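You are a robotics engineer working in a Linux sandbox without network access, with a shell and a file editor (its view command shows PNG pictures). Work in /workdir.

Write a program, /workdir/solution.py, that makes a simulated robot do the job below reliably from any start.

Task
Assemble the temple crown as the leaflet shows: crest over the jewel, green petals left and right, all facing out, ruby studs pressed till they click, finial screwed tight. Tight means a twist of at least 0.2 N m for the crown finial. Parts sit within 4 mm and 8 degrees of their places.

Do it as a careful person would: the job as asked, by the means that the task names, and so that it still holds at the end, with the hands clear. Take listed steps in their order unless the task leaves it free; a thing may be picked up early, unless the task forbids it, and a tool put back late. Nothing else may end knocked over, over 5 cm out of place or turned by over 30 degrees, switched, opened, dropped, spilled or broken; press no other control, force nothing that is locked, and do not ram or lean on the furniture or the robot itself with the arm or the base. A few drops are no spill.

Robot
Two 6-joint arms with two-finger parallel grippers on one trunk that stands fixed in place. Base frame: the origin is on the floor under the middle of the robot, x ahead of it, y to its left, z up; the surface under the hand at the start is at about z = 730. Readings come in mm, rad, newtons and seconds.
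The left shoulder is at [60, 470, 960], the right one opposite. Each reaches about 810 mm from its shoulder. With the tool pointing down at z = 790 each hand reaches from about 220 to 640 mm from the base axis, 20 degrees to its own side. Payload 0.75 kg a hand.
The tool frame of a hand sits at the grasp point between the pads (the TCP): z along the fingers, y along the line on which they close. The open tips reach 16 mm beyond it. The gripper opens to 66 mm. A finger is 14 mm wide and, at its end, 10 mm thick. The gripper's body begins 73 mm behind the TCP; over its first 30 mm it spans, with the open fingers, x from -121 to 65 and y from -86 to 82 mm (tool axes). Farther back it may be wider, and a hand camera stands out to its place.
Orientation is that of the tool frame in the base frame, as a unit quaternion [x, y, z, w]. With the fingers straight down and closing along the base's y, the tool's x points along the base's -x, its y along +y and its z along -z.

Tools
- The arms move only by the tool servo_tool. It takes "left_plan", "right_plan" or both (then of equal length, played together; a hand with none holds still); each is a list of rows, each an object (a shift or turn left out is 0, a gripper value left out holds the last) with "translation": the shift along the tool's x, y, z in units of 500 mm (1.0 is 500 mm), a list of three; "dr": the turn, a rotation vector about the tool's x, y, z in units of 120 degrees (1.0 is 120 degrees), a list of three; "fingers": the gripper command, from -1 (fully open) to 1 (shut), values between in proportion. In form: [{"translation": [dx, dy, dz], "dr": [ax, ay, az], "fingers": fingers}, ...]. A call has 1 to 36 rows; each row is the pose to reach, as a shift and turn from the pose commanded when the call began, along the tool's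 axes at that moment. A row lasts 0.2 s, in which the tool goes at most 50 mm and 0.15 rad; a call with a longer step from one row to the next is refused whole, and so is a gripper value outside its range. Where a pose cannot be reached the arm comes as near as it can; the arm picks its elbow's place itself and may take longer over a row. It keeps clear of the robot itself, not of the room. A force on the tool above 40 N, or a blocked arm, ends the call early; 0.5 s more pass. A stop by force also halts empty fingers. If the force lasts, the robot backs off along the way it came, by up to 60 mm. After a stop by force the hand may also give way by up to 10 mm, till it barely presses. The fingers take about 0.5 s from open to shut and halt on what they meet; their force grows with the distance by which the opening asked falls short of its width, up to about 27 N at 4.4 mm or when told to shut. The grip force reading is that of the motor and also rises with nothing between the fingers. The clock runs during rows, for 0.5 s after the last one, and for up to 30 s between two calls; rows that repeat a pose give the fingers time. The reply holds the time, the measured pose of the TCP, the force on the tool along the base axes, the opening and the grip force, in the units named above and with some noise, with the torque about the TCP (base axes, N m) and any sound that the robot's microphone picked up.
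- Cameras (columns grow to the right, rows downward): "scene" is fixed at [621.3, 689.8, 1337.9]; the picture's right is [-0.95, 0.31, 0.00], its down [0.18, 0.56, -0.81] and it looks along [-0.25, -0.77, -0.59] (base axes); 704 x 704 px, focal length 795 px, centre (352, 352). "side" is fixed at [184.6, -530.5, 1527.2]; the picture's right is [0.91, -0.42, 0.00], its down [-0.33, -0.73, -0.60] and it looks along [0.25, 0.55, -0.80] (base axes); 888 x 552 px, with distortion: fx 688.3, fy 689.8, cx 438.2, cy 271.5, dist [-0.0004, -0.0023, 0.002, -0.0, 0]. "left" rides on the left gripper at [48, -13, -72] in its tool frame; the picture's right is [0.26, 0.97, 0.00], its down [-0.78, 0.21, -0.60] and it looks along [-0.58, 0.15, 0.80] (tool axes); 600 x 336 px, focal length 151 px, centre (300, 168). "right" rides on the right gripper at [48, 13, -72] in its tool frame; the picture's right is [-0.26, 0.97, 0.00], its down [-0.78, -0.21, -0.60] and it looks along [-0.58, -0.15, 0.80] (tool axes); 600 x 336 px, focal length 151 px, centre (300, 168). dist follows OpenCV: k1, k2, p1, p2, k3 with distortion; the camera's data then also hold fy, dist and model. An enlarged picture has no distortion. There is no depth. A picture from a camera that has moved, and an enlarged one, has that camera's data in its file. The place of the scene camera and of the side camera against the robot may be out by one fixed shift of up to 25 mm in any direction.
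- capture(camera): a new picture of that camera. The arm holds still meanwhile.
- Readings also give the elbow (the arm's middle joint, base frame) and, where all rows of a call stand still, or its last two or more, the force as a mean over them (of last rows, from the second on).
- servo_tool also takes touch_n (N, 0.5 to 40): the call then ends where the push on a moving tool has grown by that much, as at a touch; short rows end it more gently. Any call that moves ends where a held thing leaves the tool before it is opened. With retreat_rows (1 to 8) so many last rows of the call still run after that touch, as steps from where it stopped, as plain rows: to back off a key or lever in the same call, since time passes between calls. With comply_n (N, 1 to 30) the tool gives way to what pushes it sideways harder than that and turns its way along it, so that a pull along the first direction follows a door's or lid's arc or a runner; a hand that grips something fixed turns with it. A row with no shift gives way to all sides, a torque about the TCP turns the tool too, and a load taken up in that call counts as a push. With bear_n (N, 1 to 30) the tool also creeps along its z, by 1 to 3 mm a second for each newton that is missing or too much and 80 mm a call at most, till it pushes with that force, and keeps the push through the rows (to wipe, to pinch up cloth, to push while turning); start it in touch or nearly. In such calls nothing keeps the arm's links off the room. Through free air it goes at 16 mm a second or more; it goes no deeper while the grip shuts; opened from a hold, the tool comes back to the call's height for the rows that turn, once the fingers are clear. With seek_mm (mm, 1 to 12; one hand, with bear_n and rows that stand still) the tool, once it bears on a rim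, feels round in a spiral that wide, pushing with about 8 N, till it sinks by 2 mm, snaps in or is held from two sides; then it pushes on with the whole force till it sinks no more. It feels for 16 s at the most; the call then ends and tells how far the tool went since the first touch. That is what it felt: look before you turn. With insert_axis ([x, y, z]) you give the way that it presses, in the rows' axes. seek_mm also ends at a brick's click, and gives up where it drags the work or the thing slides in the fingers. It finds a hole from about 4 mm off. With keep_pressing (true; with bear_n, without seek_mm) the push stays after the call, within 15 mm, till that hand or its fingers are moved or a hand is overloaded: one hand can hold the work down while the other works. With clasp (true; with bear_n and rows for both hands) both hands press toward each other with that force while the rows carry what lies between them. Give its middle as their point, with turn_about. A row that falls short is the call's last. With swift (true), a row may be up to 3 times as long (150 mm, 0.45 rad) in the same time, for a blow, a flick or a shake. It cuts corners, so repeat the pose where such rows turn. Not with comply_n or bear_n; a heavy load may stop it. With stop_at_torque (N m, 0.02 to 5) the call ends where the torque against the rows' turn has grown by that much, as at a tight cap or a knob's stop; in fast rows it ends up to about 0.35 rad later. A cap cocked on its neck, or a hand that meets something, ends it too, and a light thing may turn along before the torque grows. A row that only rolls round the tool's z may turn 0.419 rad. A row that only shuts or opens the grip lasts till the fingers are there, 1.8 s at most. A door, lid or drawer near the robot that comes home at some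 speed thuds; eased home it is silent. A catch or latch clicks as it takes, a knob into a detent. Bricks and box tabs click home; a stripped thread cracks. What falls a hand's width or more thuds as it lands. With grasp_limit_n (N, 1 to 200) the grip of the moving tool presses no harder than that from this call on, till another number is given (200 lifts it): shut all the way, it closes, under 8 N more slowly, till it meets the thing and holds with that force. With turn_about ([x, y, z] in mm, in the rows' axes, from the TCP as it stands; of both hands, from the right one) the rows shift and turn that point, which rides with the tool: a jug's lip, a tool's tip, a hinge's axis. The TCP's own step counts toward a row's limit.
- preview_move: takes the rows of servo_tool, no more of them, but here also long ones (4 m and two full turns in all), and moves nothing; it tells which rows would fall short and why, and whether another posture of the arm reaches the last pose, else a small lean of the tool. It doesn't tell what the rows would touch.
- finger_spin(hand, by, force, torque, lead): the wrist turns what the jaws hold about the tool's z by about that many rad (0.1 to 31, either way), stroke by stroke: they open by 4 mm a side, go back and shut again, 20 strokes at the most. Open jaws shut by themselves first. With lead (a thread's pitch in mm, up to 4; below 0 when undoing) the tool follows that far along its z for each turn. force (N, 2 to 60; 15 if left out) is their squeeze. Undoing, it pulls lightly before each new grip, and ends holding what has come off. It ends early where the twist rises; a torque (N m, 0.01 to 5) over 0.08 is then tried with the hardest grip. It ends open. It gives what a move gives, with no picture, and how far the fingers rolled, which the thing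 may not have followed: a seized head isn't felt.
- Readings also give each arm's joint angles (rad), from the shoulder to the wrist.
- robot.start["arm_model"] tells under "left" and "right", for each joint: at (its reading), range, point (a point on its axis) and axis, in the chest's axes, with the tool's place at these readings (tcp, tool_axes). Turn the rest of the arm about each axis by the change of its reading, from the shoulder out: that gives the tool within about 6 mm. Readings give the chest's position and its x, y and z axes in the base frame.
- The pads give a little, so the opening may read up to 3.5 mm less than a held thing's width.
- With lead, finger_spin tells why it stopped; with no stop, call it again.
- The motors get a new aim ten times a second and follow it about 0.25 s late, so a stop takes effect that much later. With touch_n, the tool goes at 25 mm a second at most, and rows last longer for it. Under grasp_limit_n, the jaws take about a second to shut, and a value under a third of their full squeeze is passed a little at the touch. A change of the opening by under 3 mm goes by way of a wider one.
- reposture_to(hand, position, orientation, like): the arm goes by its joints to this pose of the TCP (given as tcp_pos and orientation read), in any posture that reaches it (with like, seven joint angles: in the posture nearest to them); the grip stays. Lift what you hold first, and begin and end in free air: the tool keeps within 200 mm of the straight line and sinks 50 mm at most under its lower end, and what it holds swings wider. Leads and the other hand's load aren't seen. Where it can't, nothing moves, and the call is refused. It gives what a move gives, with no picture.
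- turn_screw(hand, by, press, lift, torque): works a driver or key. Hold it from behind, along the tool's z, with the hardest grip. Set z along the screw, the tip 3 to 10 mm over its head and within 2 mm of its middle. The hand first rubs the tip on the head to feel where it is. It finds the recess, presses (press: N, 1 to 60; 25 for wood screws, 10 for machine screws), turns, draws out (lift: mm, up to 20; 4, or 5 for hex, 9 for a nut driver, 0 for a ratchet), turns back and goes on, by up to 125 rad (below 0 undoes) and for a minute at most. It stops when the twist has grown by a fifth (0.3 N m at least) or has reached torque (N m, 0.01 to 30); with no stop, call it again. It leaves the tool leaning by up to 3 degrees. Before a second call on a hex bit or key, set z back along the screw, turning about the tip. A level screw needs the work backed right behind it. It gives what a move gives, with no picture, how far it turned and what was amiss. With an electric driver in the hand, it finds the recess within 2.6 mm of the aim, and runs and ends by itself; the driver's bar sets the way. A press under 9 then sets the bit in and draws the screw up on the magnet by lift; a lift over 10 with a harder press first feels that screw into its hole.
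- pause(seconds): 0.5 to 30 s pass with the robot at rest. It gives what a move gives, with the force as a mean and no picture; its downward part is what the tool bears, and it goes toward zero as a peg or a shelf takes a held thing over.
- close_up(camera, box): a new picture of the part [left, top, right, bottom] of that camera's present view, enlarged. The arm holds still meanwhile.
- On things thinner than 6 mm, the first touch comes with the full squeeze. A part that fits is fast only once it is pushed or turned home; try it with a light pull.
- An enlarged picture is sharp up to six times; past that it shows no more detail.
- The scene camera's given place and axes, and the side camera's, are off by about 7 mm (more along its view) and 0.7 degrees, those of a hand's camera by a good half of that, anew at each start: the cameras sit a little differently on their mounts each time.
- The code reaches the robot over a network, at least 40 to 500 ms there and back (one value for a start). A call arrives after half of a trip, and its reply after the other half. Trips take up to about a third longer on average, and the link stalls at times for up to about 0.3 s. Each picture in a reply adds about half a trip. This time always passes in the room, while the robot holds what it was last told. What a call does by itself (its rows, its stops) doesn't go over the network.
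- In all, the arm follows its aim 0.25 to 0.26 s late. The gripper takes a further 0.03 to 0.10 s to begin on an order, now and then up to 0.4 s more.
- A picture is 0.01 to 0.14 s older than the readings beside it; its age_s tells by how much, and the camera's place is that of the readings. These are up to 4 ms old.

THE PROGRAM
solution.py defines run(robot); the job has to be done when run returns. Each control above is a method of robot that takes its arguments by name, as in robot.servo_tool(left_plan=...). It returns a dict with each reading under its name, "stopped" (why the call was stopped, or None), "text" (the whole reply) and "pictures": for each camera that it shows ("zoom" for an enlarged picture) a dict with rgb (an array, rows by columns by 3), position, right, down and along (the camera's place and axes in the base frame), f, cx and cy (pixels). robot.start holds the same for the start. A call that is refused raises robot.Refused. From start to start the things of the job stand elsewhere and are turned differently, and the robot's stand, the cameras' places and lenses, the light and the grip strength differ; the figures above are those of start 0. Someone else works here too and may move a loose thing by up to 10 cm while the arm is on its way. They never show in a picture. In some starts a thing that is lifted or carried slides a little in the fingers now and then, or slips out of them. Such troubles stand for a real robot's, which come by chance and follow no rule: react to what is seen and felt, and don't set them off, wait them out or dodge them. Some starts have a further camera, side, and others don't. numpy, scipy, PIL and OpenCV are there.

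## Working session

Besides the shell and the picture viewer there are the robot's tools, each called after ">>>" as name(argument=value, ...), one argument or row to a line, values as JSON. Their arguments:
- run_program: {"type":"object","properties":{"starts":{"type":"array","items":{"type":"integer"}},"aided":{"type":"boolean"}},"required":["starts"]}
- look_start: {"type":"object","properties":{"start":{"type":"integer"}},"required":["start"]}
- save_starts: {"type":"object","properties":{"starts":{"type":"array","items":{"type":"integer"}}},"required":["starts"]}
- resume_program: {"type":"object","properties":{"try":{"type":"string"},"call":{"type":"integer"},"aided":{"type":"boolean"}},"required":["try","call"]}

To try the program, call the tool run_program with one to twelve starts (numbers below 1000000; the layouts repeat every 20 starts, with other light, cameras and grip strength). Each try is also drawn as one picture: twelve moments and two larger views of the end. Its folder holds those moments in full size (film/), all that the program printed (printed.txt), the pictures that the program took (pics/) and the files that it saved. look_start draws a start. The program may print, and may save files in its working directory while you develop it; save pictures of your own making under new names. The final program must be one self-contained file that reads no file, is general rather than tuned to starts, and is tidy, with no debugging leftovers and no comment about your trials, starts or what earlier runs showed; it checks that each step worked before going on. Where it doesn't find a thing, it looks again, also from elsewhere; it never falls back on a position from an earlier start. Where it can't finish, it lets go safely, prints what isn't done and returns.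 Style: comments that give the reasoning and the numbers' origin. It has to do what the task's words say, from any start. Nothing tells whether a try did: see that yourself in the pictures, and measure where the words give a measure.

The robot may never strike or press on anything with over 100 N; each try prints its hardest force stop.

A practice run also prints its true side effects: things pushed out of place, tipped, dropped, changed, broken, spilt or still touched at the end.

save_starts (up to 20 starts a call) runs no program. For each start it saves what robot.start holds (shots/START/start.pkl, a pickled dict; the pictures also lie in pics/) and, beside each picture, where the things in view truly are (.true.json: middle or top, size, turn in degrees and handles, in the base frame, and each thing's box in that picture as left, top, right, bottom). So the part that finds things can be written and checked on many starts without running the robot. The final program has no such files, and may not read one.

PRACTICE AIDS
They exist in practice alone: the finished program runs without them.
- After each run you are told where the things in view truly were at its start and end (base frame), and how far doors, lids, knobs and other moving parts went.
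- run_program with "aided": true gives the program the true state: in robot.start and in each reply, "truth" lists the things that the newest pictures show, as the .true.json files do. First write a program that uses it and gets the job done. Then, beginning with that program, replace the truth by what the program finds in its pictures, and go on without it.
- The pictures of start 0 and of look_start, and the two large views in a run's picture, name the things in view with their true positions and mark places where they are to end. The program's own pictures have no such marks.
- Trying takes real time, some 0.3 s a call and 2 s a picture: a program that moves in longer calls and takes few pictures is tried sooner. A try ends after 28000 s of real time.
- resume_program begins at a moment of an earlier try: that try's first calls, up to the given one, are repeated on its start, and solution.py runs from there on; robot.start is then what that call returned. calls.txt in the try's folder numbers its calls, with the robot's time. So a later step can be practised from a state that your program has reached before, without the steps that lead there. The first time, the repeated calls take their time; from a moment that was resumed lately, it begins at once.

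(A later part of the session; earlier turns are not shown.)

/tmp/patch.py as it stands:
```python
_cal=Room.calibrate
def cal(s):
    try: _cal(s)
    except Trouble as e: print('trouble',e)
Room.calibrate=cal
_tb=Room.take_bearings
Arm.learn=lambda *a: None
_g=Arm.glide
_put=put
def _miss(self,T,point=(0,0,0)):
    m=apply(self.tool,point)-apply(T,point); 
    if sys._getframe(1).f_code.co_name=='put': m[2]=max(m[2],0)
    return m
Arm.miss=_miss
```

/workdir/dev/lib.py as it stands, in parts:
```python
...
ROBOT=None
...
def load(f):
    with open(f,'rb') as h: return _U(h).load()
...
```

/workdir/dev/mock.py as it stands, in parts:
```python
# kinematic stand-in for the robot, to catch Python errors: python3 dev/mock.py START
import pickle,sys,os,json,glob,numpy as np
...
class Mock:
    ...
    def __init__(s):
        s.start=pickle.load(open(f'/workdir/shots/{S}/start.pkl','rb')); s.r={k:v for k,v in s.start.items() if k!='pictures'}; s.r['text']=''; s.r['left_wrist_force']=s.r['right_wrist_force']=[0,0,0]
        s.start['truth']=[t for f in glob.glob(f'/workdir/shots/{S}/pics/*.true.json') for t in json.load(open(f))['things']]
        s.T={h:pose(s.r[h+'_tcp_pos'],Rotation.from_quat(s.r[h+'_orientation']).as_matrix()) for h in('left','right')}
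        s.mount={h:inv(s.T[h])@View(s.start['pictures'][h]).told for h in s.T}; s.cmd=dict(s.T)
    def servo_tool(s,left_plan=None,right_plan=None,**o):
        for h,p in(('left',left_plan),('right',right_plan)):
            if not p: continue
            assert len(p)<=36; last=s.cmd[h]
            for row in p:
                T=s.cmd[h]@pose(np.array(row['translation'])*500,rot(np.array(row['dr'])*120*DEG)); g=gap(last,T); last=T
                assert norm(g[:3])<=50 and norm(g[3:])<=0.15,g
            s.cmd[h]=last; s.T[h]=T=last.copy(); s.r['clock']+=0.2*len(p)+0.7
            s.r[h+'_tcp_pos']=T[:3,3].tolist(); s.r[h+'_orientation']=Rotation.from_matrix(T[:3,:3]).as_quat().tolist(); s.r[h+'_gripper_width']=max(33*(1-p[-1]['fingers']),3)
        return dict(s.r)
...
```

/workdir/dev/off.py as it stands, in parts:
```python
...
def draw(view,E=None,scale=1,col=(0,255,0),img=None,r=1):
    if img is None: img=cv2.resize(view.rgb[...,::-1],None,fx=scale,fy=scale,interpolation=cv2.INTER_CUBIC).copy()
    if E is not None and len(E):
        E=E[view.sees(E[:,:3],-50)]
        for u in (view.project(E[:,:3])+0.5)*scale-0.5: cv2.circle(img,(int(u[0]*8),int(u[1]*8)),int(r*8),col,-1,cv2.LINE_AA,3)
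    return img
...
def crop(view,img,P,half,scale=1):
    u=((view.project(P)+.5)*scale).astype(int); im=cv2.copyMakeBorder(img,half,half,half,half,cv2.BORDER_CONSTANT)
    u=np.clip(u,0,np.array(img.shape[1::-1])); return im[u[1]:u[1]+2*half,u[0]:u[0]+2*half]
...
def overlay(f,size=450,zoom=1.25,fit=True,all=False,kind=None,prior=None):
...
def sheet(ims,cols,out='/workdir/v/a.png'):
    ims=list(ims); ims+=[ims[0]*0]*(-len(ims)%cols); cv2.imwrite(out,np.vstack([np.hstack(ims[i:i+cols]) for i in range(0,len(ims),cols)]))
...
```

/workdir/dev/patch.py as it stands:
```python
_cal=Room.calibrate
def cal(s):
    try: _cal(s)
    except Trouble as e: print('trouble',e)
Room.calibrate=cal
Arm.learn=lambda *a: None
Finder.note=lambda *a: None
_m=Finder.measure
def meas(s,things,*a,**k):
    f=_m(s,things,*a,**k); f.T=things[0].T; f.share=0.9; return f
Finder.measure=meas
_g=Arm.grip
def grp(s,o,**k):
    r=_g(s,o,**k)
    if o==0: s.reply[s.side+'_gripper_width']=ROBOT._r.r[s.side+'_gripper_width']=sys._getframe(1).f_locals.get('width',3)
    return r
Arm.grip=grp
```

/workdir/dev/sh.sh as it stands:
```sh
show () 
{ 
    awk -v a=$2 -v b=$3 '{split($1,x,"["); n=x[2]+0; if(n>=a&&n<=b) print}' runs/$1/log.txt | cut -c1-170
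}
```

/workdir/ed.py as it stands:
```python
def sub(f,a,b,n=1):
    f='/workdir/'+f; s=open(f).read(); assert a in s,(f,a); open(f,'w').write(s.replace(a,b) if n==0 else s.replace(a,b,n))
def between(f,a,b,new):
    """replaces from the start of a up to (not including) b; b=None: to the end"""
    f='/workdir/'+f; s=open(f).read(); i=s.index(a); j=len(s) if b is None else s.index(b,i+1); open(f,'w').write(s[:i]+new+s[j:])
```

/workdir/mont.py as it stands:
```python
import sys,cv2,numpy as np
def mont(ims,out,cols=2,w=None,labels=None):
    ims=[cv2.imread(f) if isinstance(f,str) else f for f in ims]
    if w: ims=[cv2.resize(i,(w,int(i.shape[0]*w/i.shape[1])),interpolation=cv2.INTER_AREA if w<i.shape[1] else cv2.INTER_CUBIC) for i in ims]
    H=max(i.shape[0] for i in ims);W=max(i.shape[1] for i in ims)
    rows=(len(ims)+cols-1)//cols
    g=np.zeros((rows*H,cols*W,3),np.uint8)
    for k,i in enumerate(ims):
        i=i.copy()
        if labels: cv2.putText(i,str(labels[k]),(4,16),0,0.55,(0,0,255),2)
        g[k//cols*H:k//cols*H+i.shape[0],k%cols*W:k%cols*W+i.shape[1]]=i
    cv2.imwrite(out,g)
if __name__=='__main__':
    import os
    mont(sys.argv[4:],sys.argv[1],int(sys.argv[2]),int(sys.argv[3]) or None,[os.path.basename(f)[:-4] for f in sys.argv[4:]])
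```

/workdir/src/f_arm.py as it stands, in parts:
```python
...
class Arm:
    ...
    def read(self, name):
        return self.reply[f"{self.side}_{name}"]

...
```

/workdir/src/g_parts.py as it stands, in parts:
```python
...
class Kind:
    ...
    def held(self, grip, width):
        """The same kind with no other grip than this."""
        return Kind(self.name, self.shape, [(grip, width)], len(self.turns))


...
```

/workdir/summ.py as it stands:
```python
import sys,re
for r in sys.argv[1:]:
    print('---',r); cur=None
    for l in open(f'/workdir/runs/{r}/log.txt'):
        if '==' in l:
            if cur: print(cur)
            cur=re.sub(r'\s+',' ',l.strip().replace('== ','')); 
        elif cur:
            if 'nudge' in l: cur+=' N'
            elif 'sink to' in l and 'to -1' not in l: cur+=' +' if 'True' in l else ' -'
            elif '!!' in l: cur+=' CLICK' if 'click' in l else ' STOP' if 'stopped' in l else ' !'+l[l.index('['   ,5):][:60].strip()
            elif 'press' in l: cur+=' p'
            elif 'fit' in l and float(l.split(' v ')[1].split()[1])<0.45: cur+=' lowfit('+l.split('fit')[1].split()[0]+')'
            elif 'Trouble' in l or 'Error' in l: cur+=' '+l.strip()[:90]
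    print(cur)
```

```bash
cd /workdir; python3 - <<'E'
from ed import *
sub('dev/mock.py',"max(33*(1-p[-1]['fingers']),3)","max(33*(1-p[-1]['fingers']),s.held.get(h,3))")
sub('dev/mock.py',"s.r['text']='';","s.r['text']=''; s.held={};")
sub('dev/patch.py',"ROBOT._r.r[s.side+'_gripper_width']=sys","ROBOT._r.held[s.side]=ROBOT._r.r[s.side+'_gripper_width']=sys")
sub('dev/patch.py',"f.T=things[0].T","f.T=things[0].T")
E
cat > dev/mk.sh <<'E'
#!/bin/bash
# mk.sh START... : mock runs, two at a time
cd /workdir
for s in "$@"; do ( python3 dev/mock.py $s "exec(open('/workdir/dev/patch.py').read())" > /tmp/mock$s.out 2>&1 ) & 
  while [ $(jobs -r | wc -l) -ge 2 ]; do sleep 1; done; done; wait
for s in "$@"; do echo "-- $s"; tail -3 /tmp/mock$s.out; grep -E "==|CRASH|Error|Trouble|TROUBLE|line " /tmp/m_start$s/log.txt | cut -c1-200; done
E
chmod +x dev/mk.sh; time dev/mk.sh 0 1 14 19
```

```text
-- 0
trouble the left hand's camera doesn't make out the tray
[37 29] == wide tier [ 55. 131.   0.] -> [ 0.  0. 36.] L 0.6 lean 30
[75 72] == ruby stud [130. -50.  12.] -> [-28.6  16.5  74. ] R 0.1 lean 15
[111 120] == round tier [-78. 362.   0.] -> [ 0.  0. 92.] L 0.2 lean -23
[151 168] == beaded ring [143.  248.   -0.5] -> [  0.   0. 124.] L 0.2 lean 23
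[185 205] == small tier [101.  353.   -0.5] -> [  0.   0. 137.] L 0.2 lean 23
[220 240] == finial [189.  176.1   0. ] -> [-69.  80.   0.] L 7.6 lean 23
[250 269] == finial [-69.  80.   0.] -> [  0.   0. 164.] R 1.2 lean 0
[292 302] == halo [ 175. -275.   20.] -> [52.  0. 36.] R -0.1 lean -7
-- 1
trouble the left hand's camera doesn't make out the tray
[37 32] == wide tier [  5. 126.   0.] -> [ 0.  0. 36.] L 0.6 lean 30
[79 79] == ruby stud [130.  50.  12.] -> [-28.6 -16.5  74. ] L -0.1 lean 7
[117 122] == round tier [ 70. 239.   0.] -> [ 0.  0. 92.] L -0.3 lean -7
[153 161] == beaded ring [149.  280.   -0.5] -> [  0.   0. 124.] L -0.3 lean 0
[188 195] == small tier [ 87.  419.   11.5] -> ('offer', array([-1.4,  0.7,  1.7,  2.4,  1.9,  0.7]), array([-59.4, -30.4, 315. ])) L 16.8 lean -135
[203 218] == small tier [-54.9 -30.3 311.5] -> [  0.   0. 137.] R -0.0 lean 15
[239 265] == finial [191. 104.   0.] -> [  0.   0. 164.] L 1.1 lean 0
[284 307] == halo [ 175. -275.   20.] -> [52.  0. 36.] R 0.0 lean -15
-- 14
trouble the left hand's camera doesn't make out the tray
[37 31] == wide tier [-11. 260.   0.] -> [ 0.  0. 36.] L 0.6 lean 30
[79 81] == ruby stud [130.  50.  12.] -> [ 0. 33. 74.] L 0.3 lean -23
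[115 130] == round tier [ 31. 452.  17.] -> ('offer', array([-1.4,  0.9,  1.3,  2.4,  1.7,  0.9]), array([-112.2,  -93.6,  324.7])) L 16.8 lean -135
[131 153] == round tier [-108.4  -94.4  314.8] -> [ 0.  0. 92.] R -0.1 lean 15
[175 211] == beaded ring [191.  211.   -0.5] -> [  0.   0. 124.] L -0.0 lean 15
[208 248] == small tier [-93.  356.   -0.5] -> [  0.   0. 137.] L 0.1 lean -15
[241 282] == finial [142.  85.   0.] -> [-29. 160.   0.] L 9.3 lean 23
[270 317] == finial [-29. 160.   0.] -> [  0.   0. 164.] L 2.8 lean 0
[341 368] == halo [ 175. -275.   20.] -> [-36.8 -36.8  36. ] R 6.0 lean 0
[369 405] == halo [-36.8 -36.8  36. ] -> [52.  0. 36.] L 0.2 lean 15
-- 19
trouble the left hand's camera doesn't make out the tray
[37 28] == wide tier [-48. 155.   0.] -> [ 0.  0. 36.] L 0.6 lean 30
[75 72] == ruby stud [130. -50.  12.] -> [-28.6  16.5  74. ] R 0.1 lean 15
[111 122] == round tier [-66. 270.   0.] -> [ 0.  0. 92.] L 0.2 lean -23
[149 173] == beaded ring [ 55.  187.   -0.5] -> [  0.   0. 124.] L 0.1 lean 15
[181 209] == small tier [139.  186.   -0.5] -> [  0.   0. 137.] L 0.2 lean 15
[213 241] == finial [207. 221.   0.] -> [-69. -80.   0.] L 7.5 lean 30
[284 311] == finial [-69. -80.   0.] -> [  0.   0. 164.] R -0.1 lean 0
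[351 368] == halo [ 175. -275.   20.] -> [52.  0. 36.] R -0.0 lean -15
real	2m1.255s
user	3m36.128s
sys	0m9.408s
```

>>> run_program(
  starts=[0,1,14,19,41,54],
  aided=true,
)

```text
start 0: the program ran to its end; ended at 362 s after 289 calls; force stops 0; side effects: none; picture: runs/016_start0/film.png
truly, at the start (base frame, mm): red petal middle [342.0, -176.0, 780.0], turned -90.0 degrees; green petal middle [342.0, -246.0, 780.0], turned -90.0 degrees; red petal middle [342.0, -316.0, 780.0], turned -90.0 degrees; red petal middle [412.0, -176.0, 780.0], turned -90.0 degrees; red petal middle [412.0, -246.0, 780.0], turned -90.0 degrees; green petal middle [412.0, -316.0, 780.0], turned -90.0 degrees; gold crest middle [492.0, -186.0, 791.0], turned -90.0 degrees; halo middle [567.0, -301.0, 828.0], turned -90.0 degrees; wide tier middle [447.0, 105.0, 773.0], turned -7.0 degrees; round tier middle [314.0, 336.0, 761.0], turned 153.0 degrees; beaded ring middle [535.0, 222.0, 751.0], turned 102.0 degrees; small tier middle [493.0, 327.0, 758.0], turned 6.0 degrees; ruby stud middle [522.0, 24.0, 760.0], turned -90.0 degrees; ruby stud middle [522.0, -26.0, 760.0], turned -90.0 degrees; ruby stud middle [522.0, -76.0, 760.0], turned -90.0 degrees; ruby stud middle [572.0, 24.0, 760.0], turned -90.0 degrees
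truly, at the end (base frame, mm): red petal middle [342.0, -176.0, 780.0], turned -90.0 degrees; green petal middle [342.0, -246.0, 780.0], turned -90.0 degrees; red petal middle [342.0, -316.0, 780.0], turned -90.0 degrees; red petal middle [412.0, -176.0, 780.0], turned -90.0 degrees; red petal middle [412.0, -246.0, 780.0], turned -90.0 degrees; green petal middle [412.0, -316.0, 780.0], turned -90.0 degrees; gold crest middle [492.0, -186.0, 791.0], turned -90.0 degrees; halo middle [567.0, -301.0, 828.0], turned -90.0 degrees; wide tier middle [400.0, -33.0, 809.0], turned -34.0 degrees; round tier middle [400.0, -33.0, 853.0], turned -24.0 degrees; beaded ring middle [399.0, -32.0, 875.0], turned 27.0 degrees; small tier middle [399.0, -32.0, 895.0], turned -106.0 degrees; ruby stud middle [522.0, 24.0, 760.0], turned -90.0 degrees; ruby stud middle [522.0, -26.0, 760.0], turned -90.0 degrees; ruby stud middle [372.0, -14.0, 822.0], turned -141.0 degrees; ruby stud middle [572.0, 24.0, 760.0], turned -90.0 degrees

start 1: the program ran to its end; ended at 766 s after 324 calls; force stops 0; side effects: tc halo is still touched; tc halo does not stay where it was left; picture: runs/016_start1/film.png
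truly, at the start (base frame, mm): red petal middle [292.0, -126.0, 780.0], turned -90.0 degrees; green petal middle [292.0, -196.0, 780.0], turned -90.0 degrees; red petal middle [292.0, -266.0, 780.0], turned -90.0 degrees; red petal middle [362.0, -126.0, 780.0], turned -90.0 degrees; red petal middle [362.0, -196.0, 780.0], turned -90.0 degrees; green petal middle [362.0, -266.0, 780.0], turned -90.0 degrees; gold crest middle [442.0, -136.0, 791.0], turned -90.0 degrees; halo middle [517.0, -251.0, 828.0], turned -90.0 degrees; wide tier middle [347.0, 150.0, 773.0], turned 173.0 degrees; round tier middle [412.0, 263.0, 761.0], turned 126.0 degrees; beaded ring middle [491.0, 304.0, 751.0], turned -68.0 degrees; small tier middle [429.0, 443.0, 743.0], turned -76.0 degrees; ruby stud middle [472.0, 74.0, 760.0], turned -90.0 degrees; ruby stud middle [472.0, 24.0, 760.0], turned -90.0 degrees; ruby stud middle [472.0, -26.0, 760.0], turned -90.0 degrees; ruby stud middle [522.0, 74.0, 760.0], turned -90.0 degrees
truly, at the end (base frame, mm): red petal middle [292.0, -126.0, 780.0], turned -90.0 degrees; green petal middle [292.0, -196.0, 780.0], turned -90.0 degrees; red petal middle [292.0, -266.0, 780.0], turned -90.0 degrees; red petal middle [362.0, -126.0, 780.0], turned -90.0 degrees; red petal middle [362.0, -196.0, 780.0], turned -90.0 degrees; green petal middle [362.0, -266.0, 780.0], turned -90.0 degrees; gold crest middle [442.0, -136.0, 791.0], turned -90.0 degrees; halo middle [397.0, 24.0, 872.0], turned 95.0 degrees; wide tier middle [330.0, 25.0, 809.0], turned 136.0 degrees; round tier middle [330.0, 25.0, 853.0], turned -173.0 degrees; beaded ring middle [330.0, 24.0, 875.0], turned -146.0 degrees; small tier middle [330.0, 24.0, 895.0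], turned 103.0 degrees; ruby stud middle [298.0, 16.0, 822.0], turned -39.0 degrees; ruby stud middle [472.0, 24.0, 760.0], turned -90.0 degrees; ruby stud middle [472.0, -26.0, 760.0], turned -90.0 degrees; ruby stud middle [522.0, 74.0, 760.0], turned -90.0 degrees

start 14: the program ran to its end; ended at 390 s after 276 calls; force stops 0; side effects: none; picture: runs/016_start14/film.png
truly, at the start (base frame, mm): red petal middle [342.0, -126.0, 780.0], turned -90.0 degrees; green petal middle [342.0, -196.0, 780.0], turned -90.0 degrees; red petal middle [342.0, -266.0, 780.0], turned -90.0 degrees; red petal middle [412.0, -126.0, 780.0], turned -90.0 degrees; red petal middle [412.0, -196.0, 780.0], turned -90.0 degrees; green petal middle [412.0, -266.0, 780.0], turned -90.0 degrees; gold crest middle [492.0, -136.0, 791.0], turned -90.0 degrees; halo middle [567.0, -251.0, 828.0], turned -90.0 degrees; wide tier middle [381.0, 284.0, 773.0], turned -105.0 degrees; round tier middle [423.0, 476.0, 746.0], turned -153.0 degrees; beaded ring middle [583.0, 235.0, 751.0], turned 116.0 degrees; small tier middle [299.0, 380.0, 758.0], turned -93.0 degrees; ruby stud middle [522.0, 74.0, 760.0], turned -90.0 degrees; ruby stud middle [522.0, 24.0, 760.0], turned -90.0 degrees; ruby stud middle [522.0, -26.0, 760.0], turned -90.0 degrees; ruby stud middle [572.0, 74.0, 760.0], turned -90.0 degrees
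truly, at the end (base frame, mm): red petal middle [342.0, -126.0, 780.0], turned -90.0 degrees; green petal middle [342.0, -196.0, 780.0], turned -90.0 degrees; red petal middle [342.0, -266.0, 780.0], turned -90.0 degrees; red petal middle [412.0, -126.0, 780.0], turned -90.0 degrees; red petal middle [412.0, -196.0, 780.0], turned -90.0 degrees; green petal middle [412.0, -266.0, 780.0], turned -90.0 degrees; gold crest middle [492.0, -136.0, 791.0], turned -90.0 degrees; halo middle [567.0, -251.0, 828.0], turned -90.0 degrees; wide tier middle [396.0, 22.0, 809.0], turned 89.0 degrees; round tier middle [396.0, 23.0, 853.0], turned 37.0 degrees; beaded ring middle [396.0, 23.0, 875.0], turned 89.0 degrees; small tier middle [396.0, 22.0, 895.0], turned 17.0 degrees; ruby stud middle [396.0, 55.0, 824.0], turned -172.0 degrees; ruby stud middle [522.0, 24.0, 760.0], turned -90.0 degrees; ruby stud middle [522.0, -26.0, 760.0], turned -90.0 degrees; ruby stud middle [572.0, 74.0, 760.0], turned -90.0 degrees

start 19: the program ran to its end; ended at 152 s after 95 calls; force stops 0; side effects: tc stone2 is still touched; picture: runs/016_start19/film.png
truly, at the start (base frame, mm): red petal middle [342.0, -176.0, 780.0], turned -90.0 degrees; green petal middle [342.0, -246.0, 780.0], turned -90.0 degrees; red petal middle [342.0, -316.0, 780.0], turned -90.0 degrees; red petal middle [412.0, -176.0, 780.0], turned -90.0 degrees; red petal middle [412.0, -246.0, 780.0], turned -90.0 degrees; green petal middle [412.0, -316.0, 780.0], turned -90.0 degrees; gold crest middle [492.0, -186.0, 791.0], turned -90.0 degrees; halo middle [567.0, -301.0, 828.0], turned -90.0 degrees; wide tier middle [344.0, 129.0, 773.0], turned 10.0 degrees; round tier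 middle [326.0, 244.0, 761.0], turned -88.0 degrees; beaded ring middle [447.0, 161.0, 751.0], turned 43.0 degrees; small tier middle [531.0, 160.0, 758.0], turned -16.0 degrees; ruby stud middle [522.0, 24.0, 760.0], turned -90.0 degrees; ruby stud middle [522.0, -26.0, 760.0], turned -90.0 degrees; ruby stud middle [522.0, -76.0, 760.0], turned -90.0 degrees; ruby stud middle [572.0, 24.0, 760.0], turned -90.0 degrees
truly, at the end (base frame, mm): red petal middle [342.0, -176.0, 780.0], turned -90.0 degrees; green petal middle [342.0, -246.0, 780.0], turned -90.0 degrees; red petal middle [342.0, -316.0, 780.0], turned -90.0 degrees; red petal middle [412.0, -176.0, 780.0], turned -90.0 degrees; red petal middle [412.0, -246.0, 780.0], turned -90.0 degrees; green petal middle [412.0, -316.0, 780.0], turned -90.0 degrees; gold crest middle [492.0, -186.0, 791.0], turned -90.0 degrees; halo middle [567.0, -301.0, 828.0], turned -90.0 degrees; wide tier middle [395.0, -28.0, 809.0], turned -32.0 degrees; round tier middle [326.0, 244.0, 761.0], turned -88.0 degrees; beaded ring middle [447.0, 161.0, 751.0], turned 43.0 degrees; small tier middle [531.0, 160.0, 758.0], turned -16.0 degrees; ruby stud middle [522.0, 24.0, 760.0], turned -90.0 degrees; ruby stud middle [522.0, -26.0, 760.0], turned -90.0 degrees; ruby stud middle [522.0, -75.0, 823.0], turned -92.0 degrees; ruby stud middle [572.0, 24.0, 760.0], turned -90.0 degrees

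start 41: the program ran to its end; ended at 821 s after 497 calls; force stops 0; side effects: tc stone3 is still touched; picture: runs/016_start41/film.png
truly, at the start (base frame, mm): red petal middle [292.0, -126.0, 780.0], turned -90.0 degrees; green petal middle [292.0, -196.0, 780.0], turned -90.0 degrees; red petal middle [292.0, -266.0, 780.0], turned -90.0 degrees; red petal middle [362.0, -126.0, 780.0], turned -90.0 degrees; red petal middle [362.0, -196.0, 780.0], turned -90.0 degrees; green petal middle [362.0, -266.0, 780.0], turned -90.0 degrees; gold crest middle [442.0, -136.0, 791.0], turned -90.0 degrees; halo middle [517.0, -251.0, 828.0], turned -90.0 degrees; wide tier middle [347.0, 150.0, 773.0], turned 173.0 degrees; round tier middle [412.0, 263.0, 761.0], turned 126.0 degrees; beaded ring middle [491.0, 304.0, 751.0], turned -68.0 degrees; small tier middle [429.0, 443.0, 743.0], turned -76.0 degrees; ruby stud middle [472.0, 74.0, 760.0], turned -90.0 degrees; ruby stud middle [472.0, 24.0, 760.0], turned -90.0 degrees; ruby stud middle [472.0, -26.0, 760.0], turned -90.0 degrees; ruby stud middle [522.0, 74.0, 760.0], turned -90.0 degrees
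truly, at the end (base frame, mm): red petal middle [390.0, 54.0, 796.0], turned 136.0 degrees; green petal middle [354.0, -35.0, 796.0], turned 0.0 degrees; red petal middle [318.0, -20.0, 796.0], turned -45.0 degrees; red petal middle [317.0, 53.0, 796.0], turned -135.0 degrees; red petal middle [391.0, -19.0, 796.0], turned 45.0 degrees; green petal middle [353.0, 69.0, 796.0], turned -178.0 degrees; gold crest middle [302.0, 17.0, 807.0], turned -89.0 degrees; halo middle [517.0, -251.0, 828.0], turned -90.0 degrees; wide tier middle [354.0, 17.0, 809.0], turned 31.0 degrees; round tier middle [412.0, 263.0, 761.0], turned 127.0 degrees; beaded ring middle [491.0, 304.0, 751.0], turned -68.0 degrees; small tier middle [429.0, 443.0, 743.0], turned -76.0 degrees; ruby stud middle [354.0, 50.0, 822.0], turned -137.0 degrees; ruby stud middle [326.0, 33.0, 822.0], turned -91.0 degrees; ruby stud middle [472.0, -26.0, 760.0], turned -90.0 degrees; ruby stud middle [321.0, 5.0, 843.0], turned -38.0 degrees

start 54: the program ran to its end; ended at 358 s after 299 calls; force stops 0; side effects: tc petal1 is still touched; picture: runs/016_start54/film.png
truly, at the start (base frame, mm): red petal middle [342.0, -126.0, 780.0], turned -90.0 degrees; green petal middle [342.0, -196.0, 780.0], turned -90.0 degrees; red petal middle [342.0, -266.0, 780.0], turned -90.0 degrees; red petal middle [412.0, -126.0, 780.0], turned -90.0 degrees; red petal middle [412.0, -196.0, 780.0], turned -90.0 degrees; green petal middle [412.0, -266.0, 780.0], turned -90.0 degrees; gold crest middle [492.0, -136.0, 791.0], turned -90.0 degrees; halo middle [567.0, -251.0, 828.0], turned -90.0 degrees; wide tier middle [381.0, 284.0, 773.0], turned -105.0 degrees; round tier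 middle [423.0, 476.0, 746.0], turned -153.0 degrees; beaded ring middle [583.0, 235.0, 751.0], turned 116.0 degrees; small tier middle [299.0, 380.0, 758.0], turned -93.0 degrees; ruby stud middle [522.0, 74.0, 760.0], turned -90.0 degrees; ruby stud middle [522.0, 24.0, 760.0], turned -90.0 degrees; ruby stud middle [522.0, -26.0, 760.0], turned -90.0 degrees; ruby stud middle [572.0, 74.0, 760.0], turned -90.0 degrees
truly, at the end (base frame, mm): red petal middle [441.0, 70.0, 796.0], turned 132.0 degrees; green petal middle [396.0, -25.0, 827.0], turned -1.0 degrees; red petal middle [363.0, 1.0, 796.0], turned -48.0 degrees; red petal middle [367.0, 75.0, 796.0], turned -138.0 degrees; red petal middle [436.0, -3.0, 796.0], turned 40.0 degrees; green petal middle [405.0, 88.0, 796.0], turned 178.0 degrees; gold crest middle [350.0, 39.0, 807.0], turned -93.0 degrees; halo middle [567.0, -251.0, 828.0], turned -90.0 degrees; wide tier middle [381.0, 284.0, 773.0], turned -105.0 degrees; round tier middle [423.0, 476.0, 746.0], turned -153.0 degrees; beaded ring middle [583.0, 235.0, 751.0], turned 116.0 degrees; small tier middle [299.0, 380.0, 758.0], turned -93.0 degrees; ruby stud middle [522.0, 74.0, 760.0], turned -90.0 degrees; ruby stud middle [522.0, 24.0, 760.0], turned -90.0 degrees; ruby stud middle [522.0, -26.0, 760.0], turned -90.0 degrees; ruby stud middle [572.0, 74.0, 760.0], turned -90.0 degrees
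```

```bash
cd /workdir; python3 summ.py 016_start0 016_start1 016_start14 016_start19 016_start41 016_start54 | cut -c1-190; grep -h "base \[" runs/016_start{0,41,54}/log.txt | sed 's/.*base/base/' | cut -c1-60 | tr '\n' ';'; for s in 0 1 14 19; do grep -A14 CRASH runs/016_start$s/log.txt | grep -E "in [a-z_]+$|Error|Trouble:" | sed 's/.* in //' | tr '\n' ' '; echo; done
```

```text
--- 016_start0
[37 51] wide tier [ 55. 131. 0.] -> [ 0. 0. 36.] L 0.6 lean 30 + -
[79 102] ruby stud [130. -50. 12.] -> [-25.6 14.9 74.1] R 0.4 lean 23 !['heard: snap'] + -
[113 147] round tier [-78. 362. 0.] -> [ 3.2 -1.6 92.1] L 0.2 lean -23 + -
[155 205] beaded ring [143. 248. -0.5] -> [ 5.5 -4.4 124.2] L 0.2 lean 23 + -
[195 252] small tier [101. 353. -0.5] -> [ 6.3 -5.6 137.4] L 0.2 lean 23 lowfit(small) lowfit(small) lowfit(small) lowfit(small) lowfit(small) lowfit(small) lowfit(small) lowfit(small) lowfi
[231 293] finial [189. 176.1 0. ] -> [-69. -80. 0.] L 10.1 lean 30 lowfit(finial) lowfit(finial) lowfit(finial) lowfit(finial) lowfit(finial) lowfit(finial) lowfit(finial) lowfit(finial) low
[285 349] finial [-69. -80. 0.] -> [ 7.4 -6.6 164.2] R 2.6 lean 0 lowfit(finial) raise Trouble(f"the {thing.kind.name} isn't where it should be") <run_path>.Trouble: the finial isn't where i
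--- 016_start1
[37 63] wide tier [ 5. 126. 0.] -> [ 0. 0. 36.] L 0.6 lean 30 lowfit(wide) lowfit(wide) lowfit(wide) lowfit(wide) lowfit(wide) lowfit(wide) lowfit(wide) lowfit(wide) lowfit(wide) lowfit(wide
[86 141] ruby stud [130. 50. 12.] -> [-27.4 -19.8 74.4] L -0.1 lean 7 lowfit(ruby) lowfit(ruby) lowfit(ruby) lowfit(ruby) lowfit(ruby) lowfit(ruby) lowfit(ruby) lowfit(ruby) lowfit(ruby) low
[119 193] round tier [ 70. 239. 0.] -> [ 2.2 -3. 91.9] L -0.3 lean -7 + -
[153 245] beaded ring [149. 280. -0.5] -> [ 2.5 -4.4 123.8] L -0.3 lean 0 lowfit(beaded) lowfit(beaded) lowfit(beaded) lowfit(beaded) lowfit(beaded) lowfit(beaded) lowfit(beaded) lowfit(bead
[191 300] small tier [ 87. 419. 11.5] -> ('offer', array([-1.4, 0.7, 1.7, 2.4, 1.9, 0.7]), array([-59.4, -30.4, 315. ])) L 16.5 lean -135
[208 334] small tier [-52.2 -31.4 310.5] -> [ 2.5 -5.1 137.1] R -0.0 lean 15 lowfit(small) lowfit(small) lowfit(small) lowfit(small) lowfit(small) lowfit(small) lowfit(small) lowfit(small) l
[243 399] finial [191. 104. 0.] -> [ 3.9 -2.6 164.3] L 1.5 lean 0 lowfit(finial) lowfit(finial) lowfit(finial) lowfit(finial) lowfit(finial) lowfit(finial) lowfit(finial) lowfit(finial) lowf
[299 717] halo [ 175. -275. 20.] -> [55.8 0.6 35.8] R 0.3 lean 23 lowfit(base) raise Trouble(f"the {thing.kind.name} isn't where it was") <run_path>.Trouble: the base isn't where it was
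--- 016_start14
[37 53] wide tier [-11. 260. 0.] -> [ 0. 0. 36.] L 0.6 lean 30 + -
[80 114] ruby stud [130. 50. 12.] -> [ 1.1 31.8 74.4] L 0.3 lean -23 + !['heard: snap'] - !['heard: pop']
[117 166] round tier [ 31. 452. 17.] -> ('offer', array([-1.4, 1. , 1. , 2.5, 1.9, -2. ]), array([-116. , -94.6, 328. ])) L 16.9 lean 142
[137 200] round tier [-106.6 -95.6 319.9] -> [ 1.9 -2.9 91.8] R 0.0 lean 15 lowfit(round) lowfit(round) lowfit(round) lowfit(round) lowfit(round) lowfit(round) lowfit(round) lowfit(round) lo
[202 284] beaded ring [191. 211. -0.5] -> [ 3. -0.5 123.9] L -0.0 lean 15 + -
[237 331] small tier [-93. 356. -0.5] -> [ 3.2 -0.8 136.9] L 0.1 lean -15 lowfit(small) lowfit(small) lowfit(small) lowfit(small) lowfit(small) lowfit(small) lowfit(small) lowfit(small) lowf
[273 380] finial [142. 85. 0.] -> [-29. 160. 0.] L 9.3 lean 23 lowfit(finial) raise Trouble(f"the {thing.kind.name} isn't where it should be") <run_path>.Trouble: the finial isn't where it s
--- 016_start19
[37 59] wide tier [-48. 155. 0.] -> [ 0. 0. 36.] L 0.6 lean 30 lowfit(wide) lowfit(wide) lowfit(wide) lowfit(wide) lowfit(wide) lowfit(wide) lowfit(wide) lowfit(wide) lowfit(wide) lowfit(wid
[78 121] ruby stud [130. -50. 12.] -> [-25.5 15.5 74.1] R 0.3 lean 23 raise Trouble(f"the {thing.kind.name} sits askew in the fingers") <run_path>.Trouble: the ruby stud sits askew in the fi
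--- 016_start41
[37 65] crest [ 100. -160. 20.] -> [-52. 0. 36.] R 2.2 lean -23 + -
[68 114] red petal [ -50. -150. 20.] -> [ -50. -150. 20.] R 8.6 lean 0 - N -
[104 174] red petal [ -50. -150. 20.] -> [37.3 37.2 35.9] L 2.9 lean 23 + -
[139 228] red petal [ 20. -150. 20.] -> [-32.9 34.6 36. ] L 1.5 lean 30 + -
[171 279] red petal [ 20. -220. 20.] -> [ 40.5 -43.4 35.8] R 1.5 lean 30 - N - -
[212 342] red petal [ -50. -290. 20.] -> [-30. -43.1 35.6] R 3.0 lean 30 + -
[244 388] green petal [ 20. -290. 20.] -> [ 4. 48.7 35.7] R 1.0 lean -23 + -
[280 453] green petal [ -50. -220. 20.] -> [ 7.2 -53.1 35.4] R 0.6 lean -30 lowfit(green) lowfit(green) lowfit(green) lowfit(green) lowfit(green) lowfit(green) lowfit(green) lowfit(green) lo
[367 575] wide tier [ 5. 126. 0.] -> [ 6.5 -1.1 36. ] L 0.5 lean 30 + -
[414 664] ruby stud [130. 50. 12.] -> [ 8.2 30.2 74. ] L -0.2 lean 7 + !['heard: snap'] -
[447 716] ruby stud [130. 0. 12.] -> [-19. 13.2 74.4] L 2.2 lean 15 + !['heard: snap'] - lowfit(base)
[477 782] ruby stud [180. 50. 12.] -> [-19.7 -19.6 73.9] L 2.2 lean 15 lowfit(base) raise Trouble(f"the {thing.kind.name} isn't where it was") <run_path>.Trouble: the base isn't where it was
--- 016_start54
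[37 48] crest [ 100. -160. 20.] -> [-52. 0. 36.] R 2.2 lean -23 - N -
[72 86] red petal [ -50. -150. 20.] -> [ -50. -150. 20.] R 8.3 lean 0 + -
[103 128] red petal [ -50. -150. 20.] -> [37.2 36.8 36. ] L 2.7 lean 30 + -
[137 171] red petal [ 20. -150. 20.] -> [-32.1 36. 36. ] R 2.3 lean 23 + -
[173 214] red petal [ 20. -220. 20.] -> [ 37.7 -38.6 35.9] R 1.1 lean 30 - N -
[209 257] red petal [ -50. -290. 20.] -> [-32.6 -34.2 35.9] R 1.1 lean 30 + -
[244 294] green petal [ 20. -290. 20.] -> [ 8.2 55.6 35.6] R 4.2 lean 45 + - lowfit(base)
[279 332] green petal [ -50. -220. 20.] -> [ 4.1 -49.1 35.8] R 0.6 lean -30 lowfit(base) raise Trouble(f"the {thing.kind.name} isn't where it was") <run_path>.Trouble: the base isn't where i
base [ 3.2 -1.4] 0.4950102233336625 [];base [ 3.4 -1.6] -2.4956082531896193 ['snap'];base [ 5.6 -4.3] -1.779377581890777 [];base [ 6.5 -5.6] -5.218740743431565 [];base [ 7.6 -6.8] -5.969452288534409 [];base [0.3 0.8] -0.43525433250547957 [];base [ 3.1 -2.9] -1.1651076800914149 [];base [ 3.8 -6.5] -0.09752589984655806 [];base [ 5.5 -5.1] 2.0444442634231947 [];base [ 5.2 -3.2] 1.2470404153157395 [];base [ 6.9 -1. ] 0.3903206561057934 [];base [ 6.5 -1. ] 0.5360039669044683 [];base [ 8.1 -2.8] 0.2567450537634658 [];base [ 9.2 -3.4] 0.04906271791670346 ['snap'];base [ 9.1 -3. ] 0.17572769946421243 ['snap'];base [ 0.4 -0. ] 0.047520077044430065 [];base [ 3.4 -2. ] -1.9257107323832743 [];base [3.  0.2] -3.2044542322458844 [];base [5.2 1.5] -1.5935064262329817 [];base [6.3 3.6] -2.148242856855573 [];base [6.  2.9] -2.007168316760524 [];run run finial fetch take 
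run run carry put insert 
run run finial fetch take 
run run carry put insert 
```

```bash
cd /workdir; source dev/sh.sh; show 016_start1 243 300 | grep -v "fit finial" | grep -vE "^(left|right|chest|clock)" | cut -c1-420; grep "fit finial" runs/016_start1/log.txt | head -5
```

```text
[243 399]   fit base 1 v 576 0.63 [1.4 2.3 0.1] [ 0.   0.1 -1.1]
[243 399]   fit wide tier 1 v 329 0.75 [-0.1 -0.1  0.1] [-0.  0. -0.]
[243 399]   fit small tier 1 v 136 0.89 [-0.7 -0.9  2.6] [ 1.6 -0.7  0. ]
[243 399]   truth [([345.0, 21.0, 895.0], 144.0, 0)] model [345.9  21.4 895.8] base [ 3.7 -2.8] 3.9015705148360684 []
[243 399] checkpoint 243 
[243 399] == finial [191. 104.   0.] -> [  3.9  -2.6 164.3] L 1.5 lean 0
[254 422]   descend [-1.2  0.9 24.3] -> [ 0.6 -0.6 -1.3] in 4 turn [ 0.3 -0.8 -1.4]
[255 423]   grip 0 w 24.3 f 30.1 moved [-1.3  0.5 -1.8]
[257 427] checkpoint 257 finial held
[266 442]   fit base 3 v 910 0.66 [ 0.2 -0.5 -0.5] [-0.1 -0.   0.2]
[266 442]   fit wide tier 3 v 331 0.81 [ 0.1 -0.4 -0.1] [ 0.   0.  -0.7]
[278 460]   descend [-2.1  0.7 19.6] -> [-0.5  0.1  9.1] in 12 turn [-0.6  0.4  0.4]
[280 463]   sink to 0 False [ 0.7 -2.2  8.1] in 2 F [1.2, -1.2, 7.3]
[280 463] checkpoint 280 finial on
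[281 508]    !! finger_spin the arm has no room for the strokes ['fingers rolled: 6.702', 'strokes: 6', 'stopped: the arm has no room for the strokes']
[281 508] spin [-2.8  1.1  2.7] 24.8 [-0.5, -1.0, -0.8] [-0.03, 0.04, 0.07]
[281 508] clock: 507.9
[284 586]    !! finger_spin None ['fingers rolled: 2.478', 'strokes: 4']
[284 586] spin [ -9.2  -0.8 -11.4] 66.2 [2.5, -4.2, 0.9] [0.02, 0.0, 0.07]
[284 586] clock: 585.7
[287 623]    !! finger_spin the grip shut on nothing ['fingers rolled: 2.618', 'strokes: 2', 'stopped: the grip shut on nothing']
[287 623] spin [-7.  -1.1 -1.8] 25.3 [-0.2, -1.3, 2.5] [-0.01, 0.07, -0.03]
[287 623] clock: 622.6
[290 678]    !! finger_spin the arm has no room for the strokes ['fingers rolled: 5.445', 'strokes: 6', 'stopped: the arm has no room for the strokes']
[290 678] spin [-14.    0.8  -0.2] 24.5 [-2.0, 2.7, 0.0] [-0.14, 0.09, 0.01]
[290 678] clock: 678.3
[293 709]    !! finger_spin the arm has no room for the strokes ['fingers rolled: 0.052', 'strokes: 3', 'stopped: the arm has no room for the strokes']
[293 709] spin [-13.    2.7   1. ] 24.7 [-0.6, 3.0, 0.3] [-0.19, -0.04, 0.09]
[293 709] clock: 709.0
[296 712]   grip 33.7 w 33.4 f 0.1 moved [ 0.4 -0.3  0. ]
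[299 717] checkpoint 299 spun
[299 717] == halo [ 175. -275.   20.] -> [55.8  0.6 35.8] R 0.3 lean 23
[247 412]   fit finial 1 v 221 0.78 [-1.2  1.1 -0. ] [-0.5  0.8 -0.8]
[250 416]   fit finial 1 v 199 0.72 [ 0.2 -0.   0.1] [ 0.  -0.1  0.8]
[266 442]   fit finial 3 v 217 0.48 [-0.2  0.2  0.2] [ 0.9  0.6 -0.3]
[266 442]   fit finial 3 v 111 0.26 [0.4 0.1 1.1] [ 9.7 -2.1 -0. ]
[266 442]   fit finial 3 v 120 0.23 [-0.4 -0.9 -0.9] [-11.7   0.8   0.5]
```

```bash
cd /workdir; for s in 0 1 14 19 41 54; do echo "-- $s"; grep " fit " runs/016_start$s/log.txt | awk '{k=$1" "$4; if(k!=last){ name=$4; for(i=5;i<=NF;i++) if($i=="v"){printf "%s%s:%s/%s(%s) ", substr($1,2),substr(name,1,2),$(i+2),$(i+1),$(i-1)}}; last=k}' | fold -w 4000; echo; done | cut -c1-1500
```

```text
-- 0
40wi:0.83/381(1) 43wi:0.83/372(1) 58ba:0.83/309(3) 58wi:0.67/705(3) 79ba:0.77/492(1) 79wi:0.76/324(1) 83ru:0.66/105(1) 87ru:0.62/96(1) 101ba:0.56/564(2) 101wi:0.71/455(2) 101ru:0.74/61(2) 113ba:0.66/553(1) 113wi:0.73/407(1) 113ru:0.68/107(1) 117ro:0.77/170(1) 121ro:0.8/175(1) 136ba:0.72/604(3) 136wi:0.72/391(3) 136ro:0.66/247(3) 155ba:0.86/793(1) 155wi:0.82/249(1) 155ro:0.82/170(1) 158be:0.98/156(1) 162be:0.95/146(1) 177ba:0.61/612(3) 177wi:0.72/228(3) 177be:0.73/202(3) 195ba:0.73/552(1) 195wi:0.8/300(1) 195be:0.87/128(1) 198sm:0.78/124(1) 202sm:0.66/94(1) 217ba:0.6/612(3) 217wi:0.75/225(3) 217sm:0.56/139(3) 231ba:0.68/434(1) 231wi:0.73/168(1) 231sm:0.88/128(1) 234fi:0.64/170(1) 238fi:0.56/146(1) 274fi:0.52/182(2) 289fi:0.16/47(1) 
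-- 1
40wi:0.81/371(1) 44wi:0.85/360(1) 59ba:0.92/183(3) 59wi:0.65/729(3) 86ba:0.76/480(1) 86wi:0.77/333(1) 89ru:0.55/94(1) 93ru:0.64/104(1) 106ba:0.73/757(2) 106wi:0.79/496(2) 106ru:0.64/68(2) 119ba:0.6/523(1) 119wi:0.58/292(1) 119ru:0.43/74(1) 122ro:0.8/177(1) 126ro:0.85/186(1) 139ba:0.78/715(3) 139wi:0.78/474(3) 139ro:0.67/250(3) 153ba:0.76/712(1) 153wi:0.77/334(1) 153ro:0.75/150(1) 156be:0.95/169(1) 160be:0.93/153(1) 173ba:0.65/666(3) 173wi:0.75/268(3) 173be:0.59/201(3) 191ba:0.77/767(1) 191wi:0.77/351(1) 191be:0.86/138(1) 194sm:0.71/116(1) 201sm:0.6/96(1) 211sm:0.84/113(1) 214sm:0.78/97(1) 231ba:0.72/647(3) 231wi:0.8/104(3) 231sm:0.42/111(3) 243ba:0.63/576(1) 243wi:0.75/329(1) 243sm:0.89/136(1) 247fi:0.78/221(1) 250fi:0.72/199(1) 266ba:0.66/910(3) 266wi:0.81/331(3) 266fi:0.48/217(3) 304ha:0.86/376(1) 307ha:0.84/309(1) 324ba:0.16/416(3) 
-- 14
40wi:0.77/355(1) 43wi:0.74/321(1) 58ba:0.82/250(3) 58wi:0.77/916(3) 80ba:0.77/428(1) 80wi:0.75/289(1) 83ru:0.73/89(1) 87ru:0.56/90(1) 106ba:0.74/1237(3) 106wi:0.74/771(3) 106ru:0.71/80(3) 117ba:0.73/431(1) 117wi:0.78/327(1) 117ru:0.84/138(1) 120ro:0.62/136(1) 125ro:0.72/157(1) 140ro:0.85/173(1) 143ro:0.76/151(1) 181ba:0.75/512(2) 181wi:0.75/347(2) 181ro:0.32/103(2) 202ba:0.73/537(1) 202wi:0.78/239(1) 202ro:0.83/166(1) 206be:0.97/159(1) 210be:0.97/150(1) 224ba:0.66/707(3) 224wi:0.64/197(3) 224be:0.74/243(3) 237ba:0.77/656(1) 237wi:0.63/276(1) 237be:0.83/124(1) 240sm:0.69/97(1) 244sm:0.76/106(1) 258ba:0.73/865(3) 258wi:0.66/237(3) 258sm:0.52/149(3) 273ba:0.75/637(1) 273wi:0.78/232(1) 273sm:0.75/100(1) 276fi:0.2/55(1) 
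-- 19
40wi:0.83/374(1) 44wi:0.86/368(1) 59ba:0.88/238(3) 59wi:0.64/626(3) 78ba:0.81/472(1) 78wi:0.79/316(1) 83ru:0.46/73(1) 87ru:0.52/79(1) 
-- 41
40cr:0.87/146(1) 43cr:0.84/146(1) 55ba:0.75/640(2) 55cr:0.86/265(2) 68ba:0.79/333(1) 68cr:0.91/60(1) 71re:0.63/111(1) 74re:0.75/136(1) 89re:0.82/193(3) 108re:0.92/155(1) 111re:0.82/125(1) 126ba:0.68/515(2) 126re:0.88/231(2) 139ba:0.86/478(1) 139re:0.95/162(1) 142re:0.95/148(1) 144re:0.78/127(1) 158ba:0.79/324(1) 158re:0.88/119(1) 171ba:0.84/679(1) 171re:0.88/150(1) 175re:0.76/132(1) 178re:0.8/122(1) 193ba:0.68/1183(3) 193re:0.78/254(3) 212ba:0.67/426(1) 212re:0.88/149(1) 215re:0.67/116(1) 218re:0.67/108(1) 232ba:0.67/1159(2) 232re:0.89/220(2) 244ba:0.75/754(1) 244re:0.76/130(1) 247gr:0.69/47(1) 250gr:0.8/104(1) 267ba:0.6/696(2) 267gr:0.69/154(2) 280ba:0.66/420(1) 280gr:0.7/51(1) 283gr:0.63/74(1) 286gr:0.73/94(1) 299ba:0.53/651(2) 299gr:0.24/51(2) 307ba:0.6/1579(3) 307gr:0.66/140(3) 341ba:0.54/657(2) 341gr:0.26/52(2) 350ba:0.6/1553(3) 350gr:0.82/226(3) 367ba:0.72/315(1) 367gr:0.0/0(1) 371wi:0.82/401(1) 374wi:0.82/370(1) 389ba:0.61/498(2) 389wi:0.85/627(2) 414ba:0.74/904(1) 414wi:0.74/308(1) 417ru:0.54/93(1) 422ru:0.63/102(1) 435ba:0.65/591(1) 435wi:0.85/156(1) 435ru:0.78/52(1) 447ba:0.69/1012(1) 447wi:0.74/352(1) 447ru:0.78/136(1) 450ru:0.56/91(1) 454ru:0.59/92(1) 465ba:0.59/611(1) 465wi:0.71/230(1) 465ru:0.8/59(1) 477ba:0.26/485(1) 480ru:0.5/84(1) 484ru:0.6/94(1) 497ba:0.23/253(1) 
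-- 54
40cr:0.9/145(1) 43cr:0.9/161(1) 56ba:0.78/523(2) 56cr:0.81/267(2) 72ba:0.88/407(1) 72cr:0.93/81(1) 75re:0.78/131(1) 78re:0.78/125(1) 92re:0.93/259(2) 107re:0.85/129(1) 110re:0.86/137(1) 124ba:0.62/829(3) 124re:0.79/269(3) 137ba:0.79/369(1) 137re:0.85/129(1) 141re:0.86/146(1) 144re:0.79/121(1) 158ba:0.59/769(2) 158re:0.72/210(2) 173ba:0.77/728(1) 173re:0.81/138(1) 176re:0.84/127(1) 179re:0.89/141(1) 193ba:0.61/823(2) 193re:0.79/211(2) 209ba:0.71/474(1) 209re:0.84/127(1) 212re:0.83/129(1) 215re:0.77/123(1) 229ba:0.6/758(2) 229re:0.93/194(2) 244ba:0.76/831(1) 244re:0.84/143(1) 247gr:0.71/113(1) 250gr:0.72/116(1) 266ba:0.58/1386(3) 266gr:0.83/348(3) 279ba:0.19/157(1) 282gr:0.76/84(1) 285gr:0.78/115(1) 299ba:0.13/326(3) 
```

```bash
cd /workdir; source dev/sh.sh; show 016_start19 78 96 | head -12; show 016_start0 231 290 | grep -v "fit fin" | head; grep "fit finial" runs/016_start0/log.txt | sed -n '3p'; rm -f v/a.png; cat > t18.py <<'E'
exec(open('dev/off.py').read())
ims=[overlay(f,400,2.2,fit=False) for f in ['runs/016_start0/p0274_0_finial.pkl','runs/016_start0/p0274_1_finial.pkl','runs/016_start0/p0289_0_finial.pkl','runs/016_start14/p0276_0_finial.pkl']]
for k in range(4):
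    v=load(f'runs/016_start1/spin{k}_0.pkl'); im=draw(v,None,1.5); ims.append(crop(v,im,np.array([0,0,150.]),200,1.5))
sheet(ims,4)
E
python3 t18.py
```

```text
[78 121]   fit base 1 v 472 0.81 [ 2.6 -1.9  0.1] [-0.   0.   0.1]
[78 121]   fit wide tier 1 v 316 0.79 [-0.1 -0.1  0.1] [-0.  -0.  -0.2]
[78 121]   fit wide tier 1 v 317 0.79 [-0.  -0.1  0.1] [-0.1 -0.  -0. ]
[78 121]   truth [([395.0, -28.0, 809.0], -32.0, 0)] model [394.5 -27.8 809.1] base [ 2.6 -1.7] -1.3870883171315083 []
[78 121] checkpoint 78 
[78 121] == ruby stud [130. -50.  12.] -> [-25.5  15.5  74.1] R 0.3 lean 23
[83 138]   fit ruby stud 1 v 73 0.46 [-0.  -0.2  1.2] [ 0.  -1.8 -0.2]
[87 142]   fit ruby stud 1 v 79 0.52 [ 0.2 -0.1  1.1] [ 0.2 -0.6 -0.2]
[92 148]   descend [-0.4 -0.3 15.6] -> [-0.1  1.  -3. ] in 5 turn [ 0.1 -0.5  0.4]
[93 149]   grip 0 w 10.9 f 33.0 moved [-0.1 -0.3  0.2]
[95 152] CRASH Traceback (most recent call last):
[231 293]   fit base 1 v 434 0.68 [ 1.5 -1.1 -0. ] [-0.1 -0.  -1.7]
[231 293]   fit wide tier 1 v 168 0.73 [ 0.3 -0.5  0. ] [ 0.  -0.  -0.4]
[231 293]   fit small tier 1 v 128 0.88 [-0.5  0.4  1.9] [-1.9 -2.  -0.2]
[231 293]   truth [([399.0, -32.0, 895.0], -106.0, 0)] model [399.4 -32.6 895.7] base [ 7.6 -6.8] -5.969452288534409 []
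[231 293] checkpoint 231 
[231 293] == finial [189.  176.1   0. ] -> [-69. -80.   0.] L 10.1 lean 30
[263 320]   descend [-0.1  1.7 26.5] -> [0.5 0.2 1.6] in 25 turn [-1.   1.3  0.4]
[264 321]   grip 0 w 24.6 f 26.9 moved [-0.5  0.3 -0.2]
[278 340]   descend [-1.1  0.5 17.2] -> [-0.4  0.9  1.2] in 4 turn [ 0.3  0.1 -0.2]
[280 342]   sink to -4 False [ 0.7 -4.1  1.1] in 2 F [-1.8, 5.9, 6.6]
[274 334]   fit finial 2 v 182 0.52 [-1.5  1.   1.3] [ 1.3  1.3 -0.1]
```

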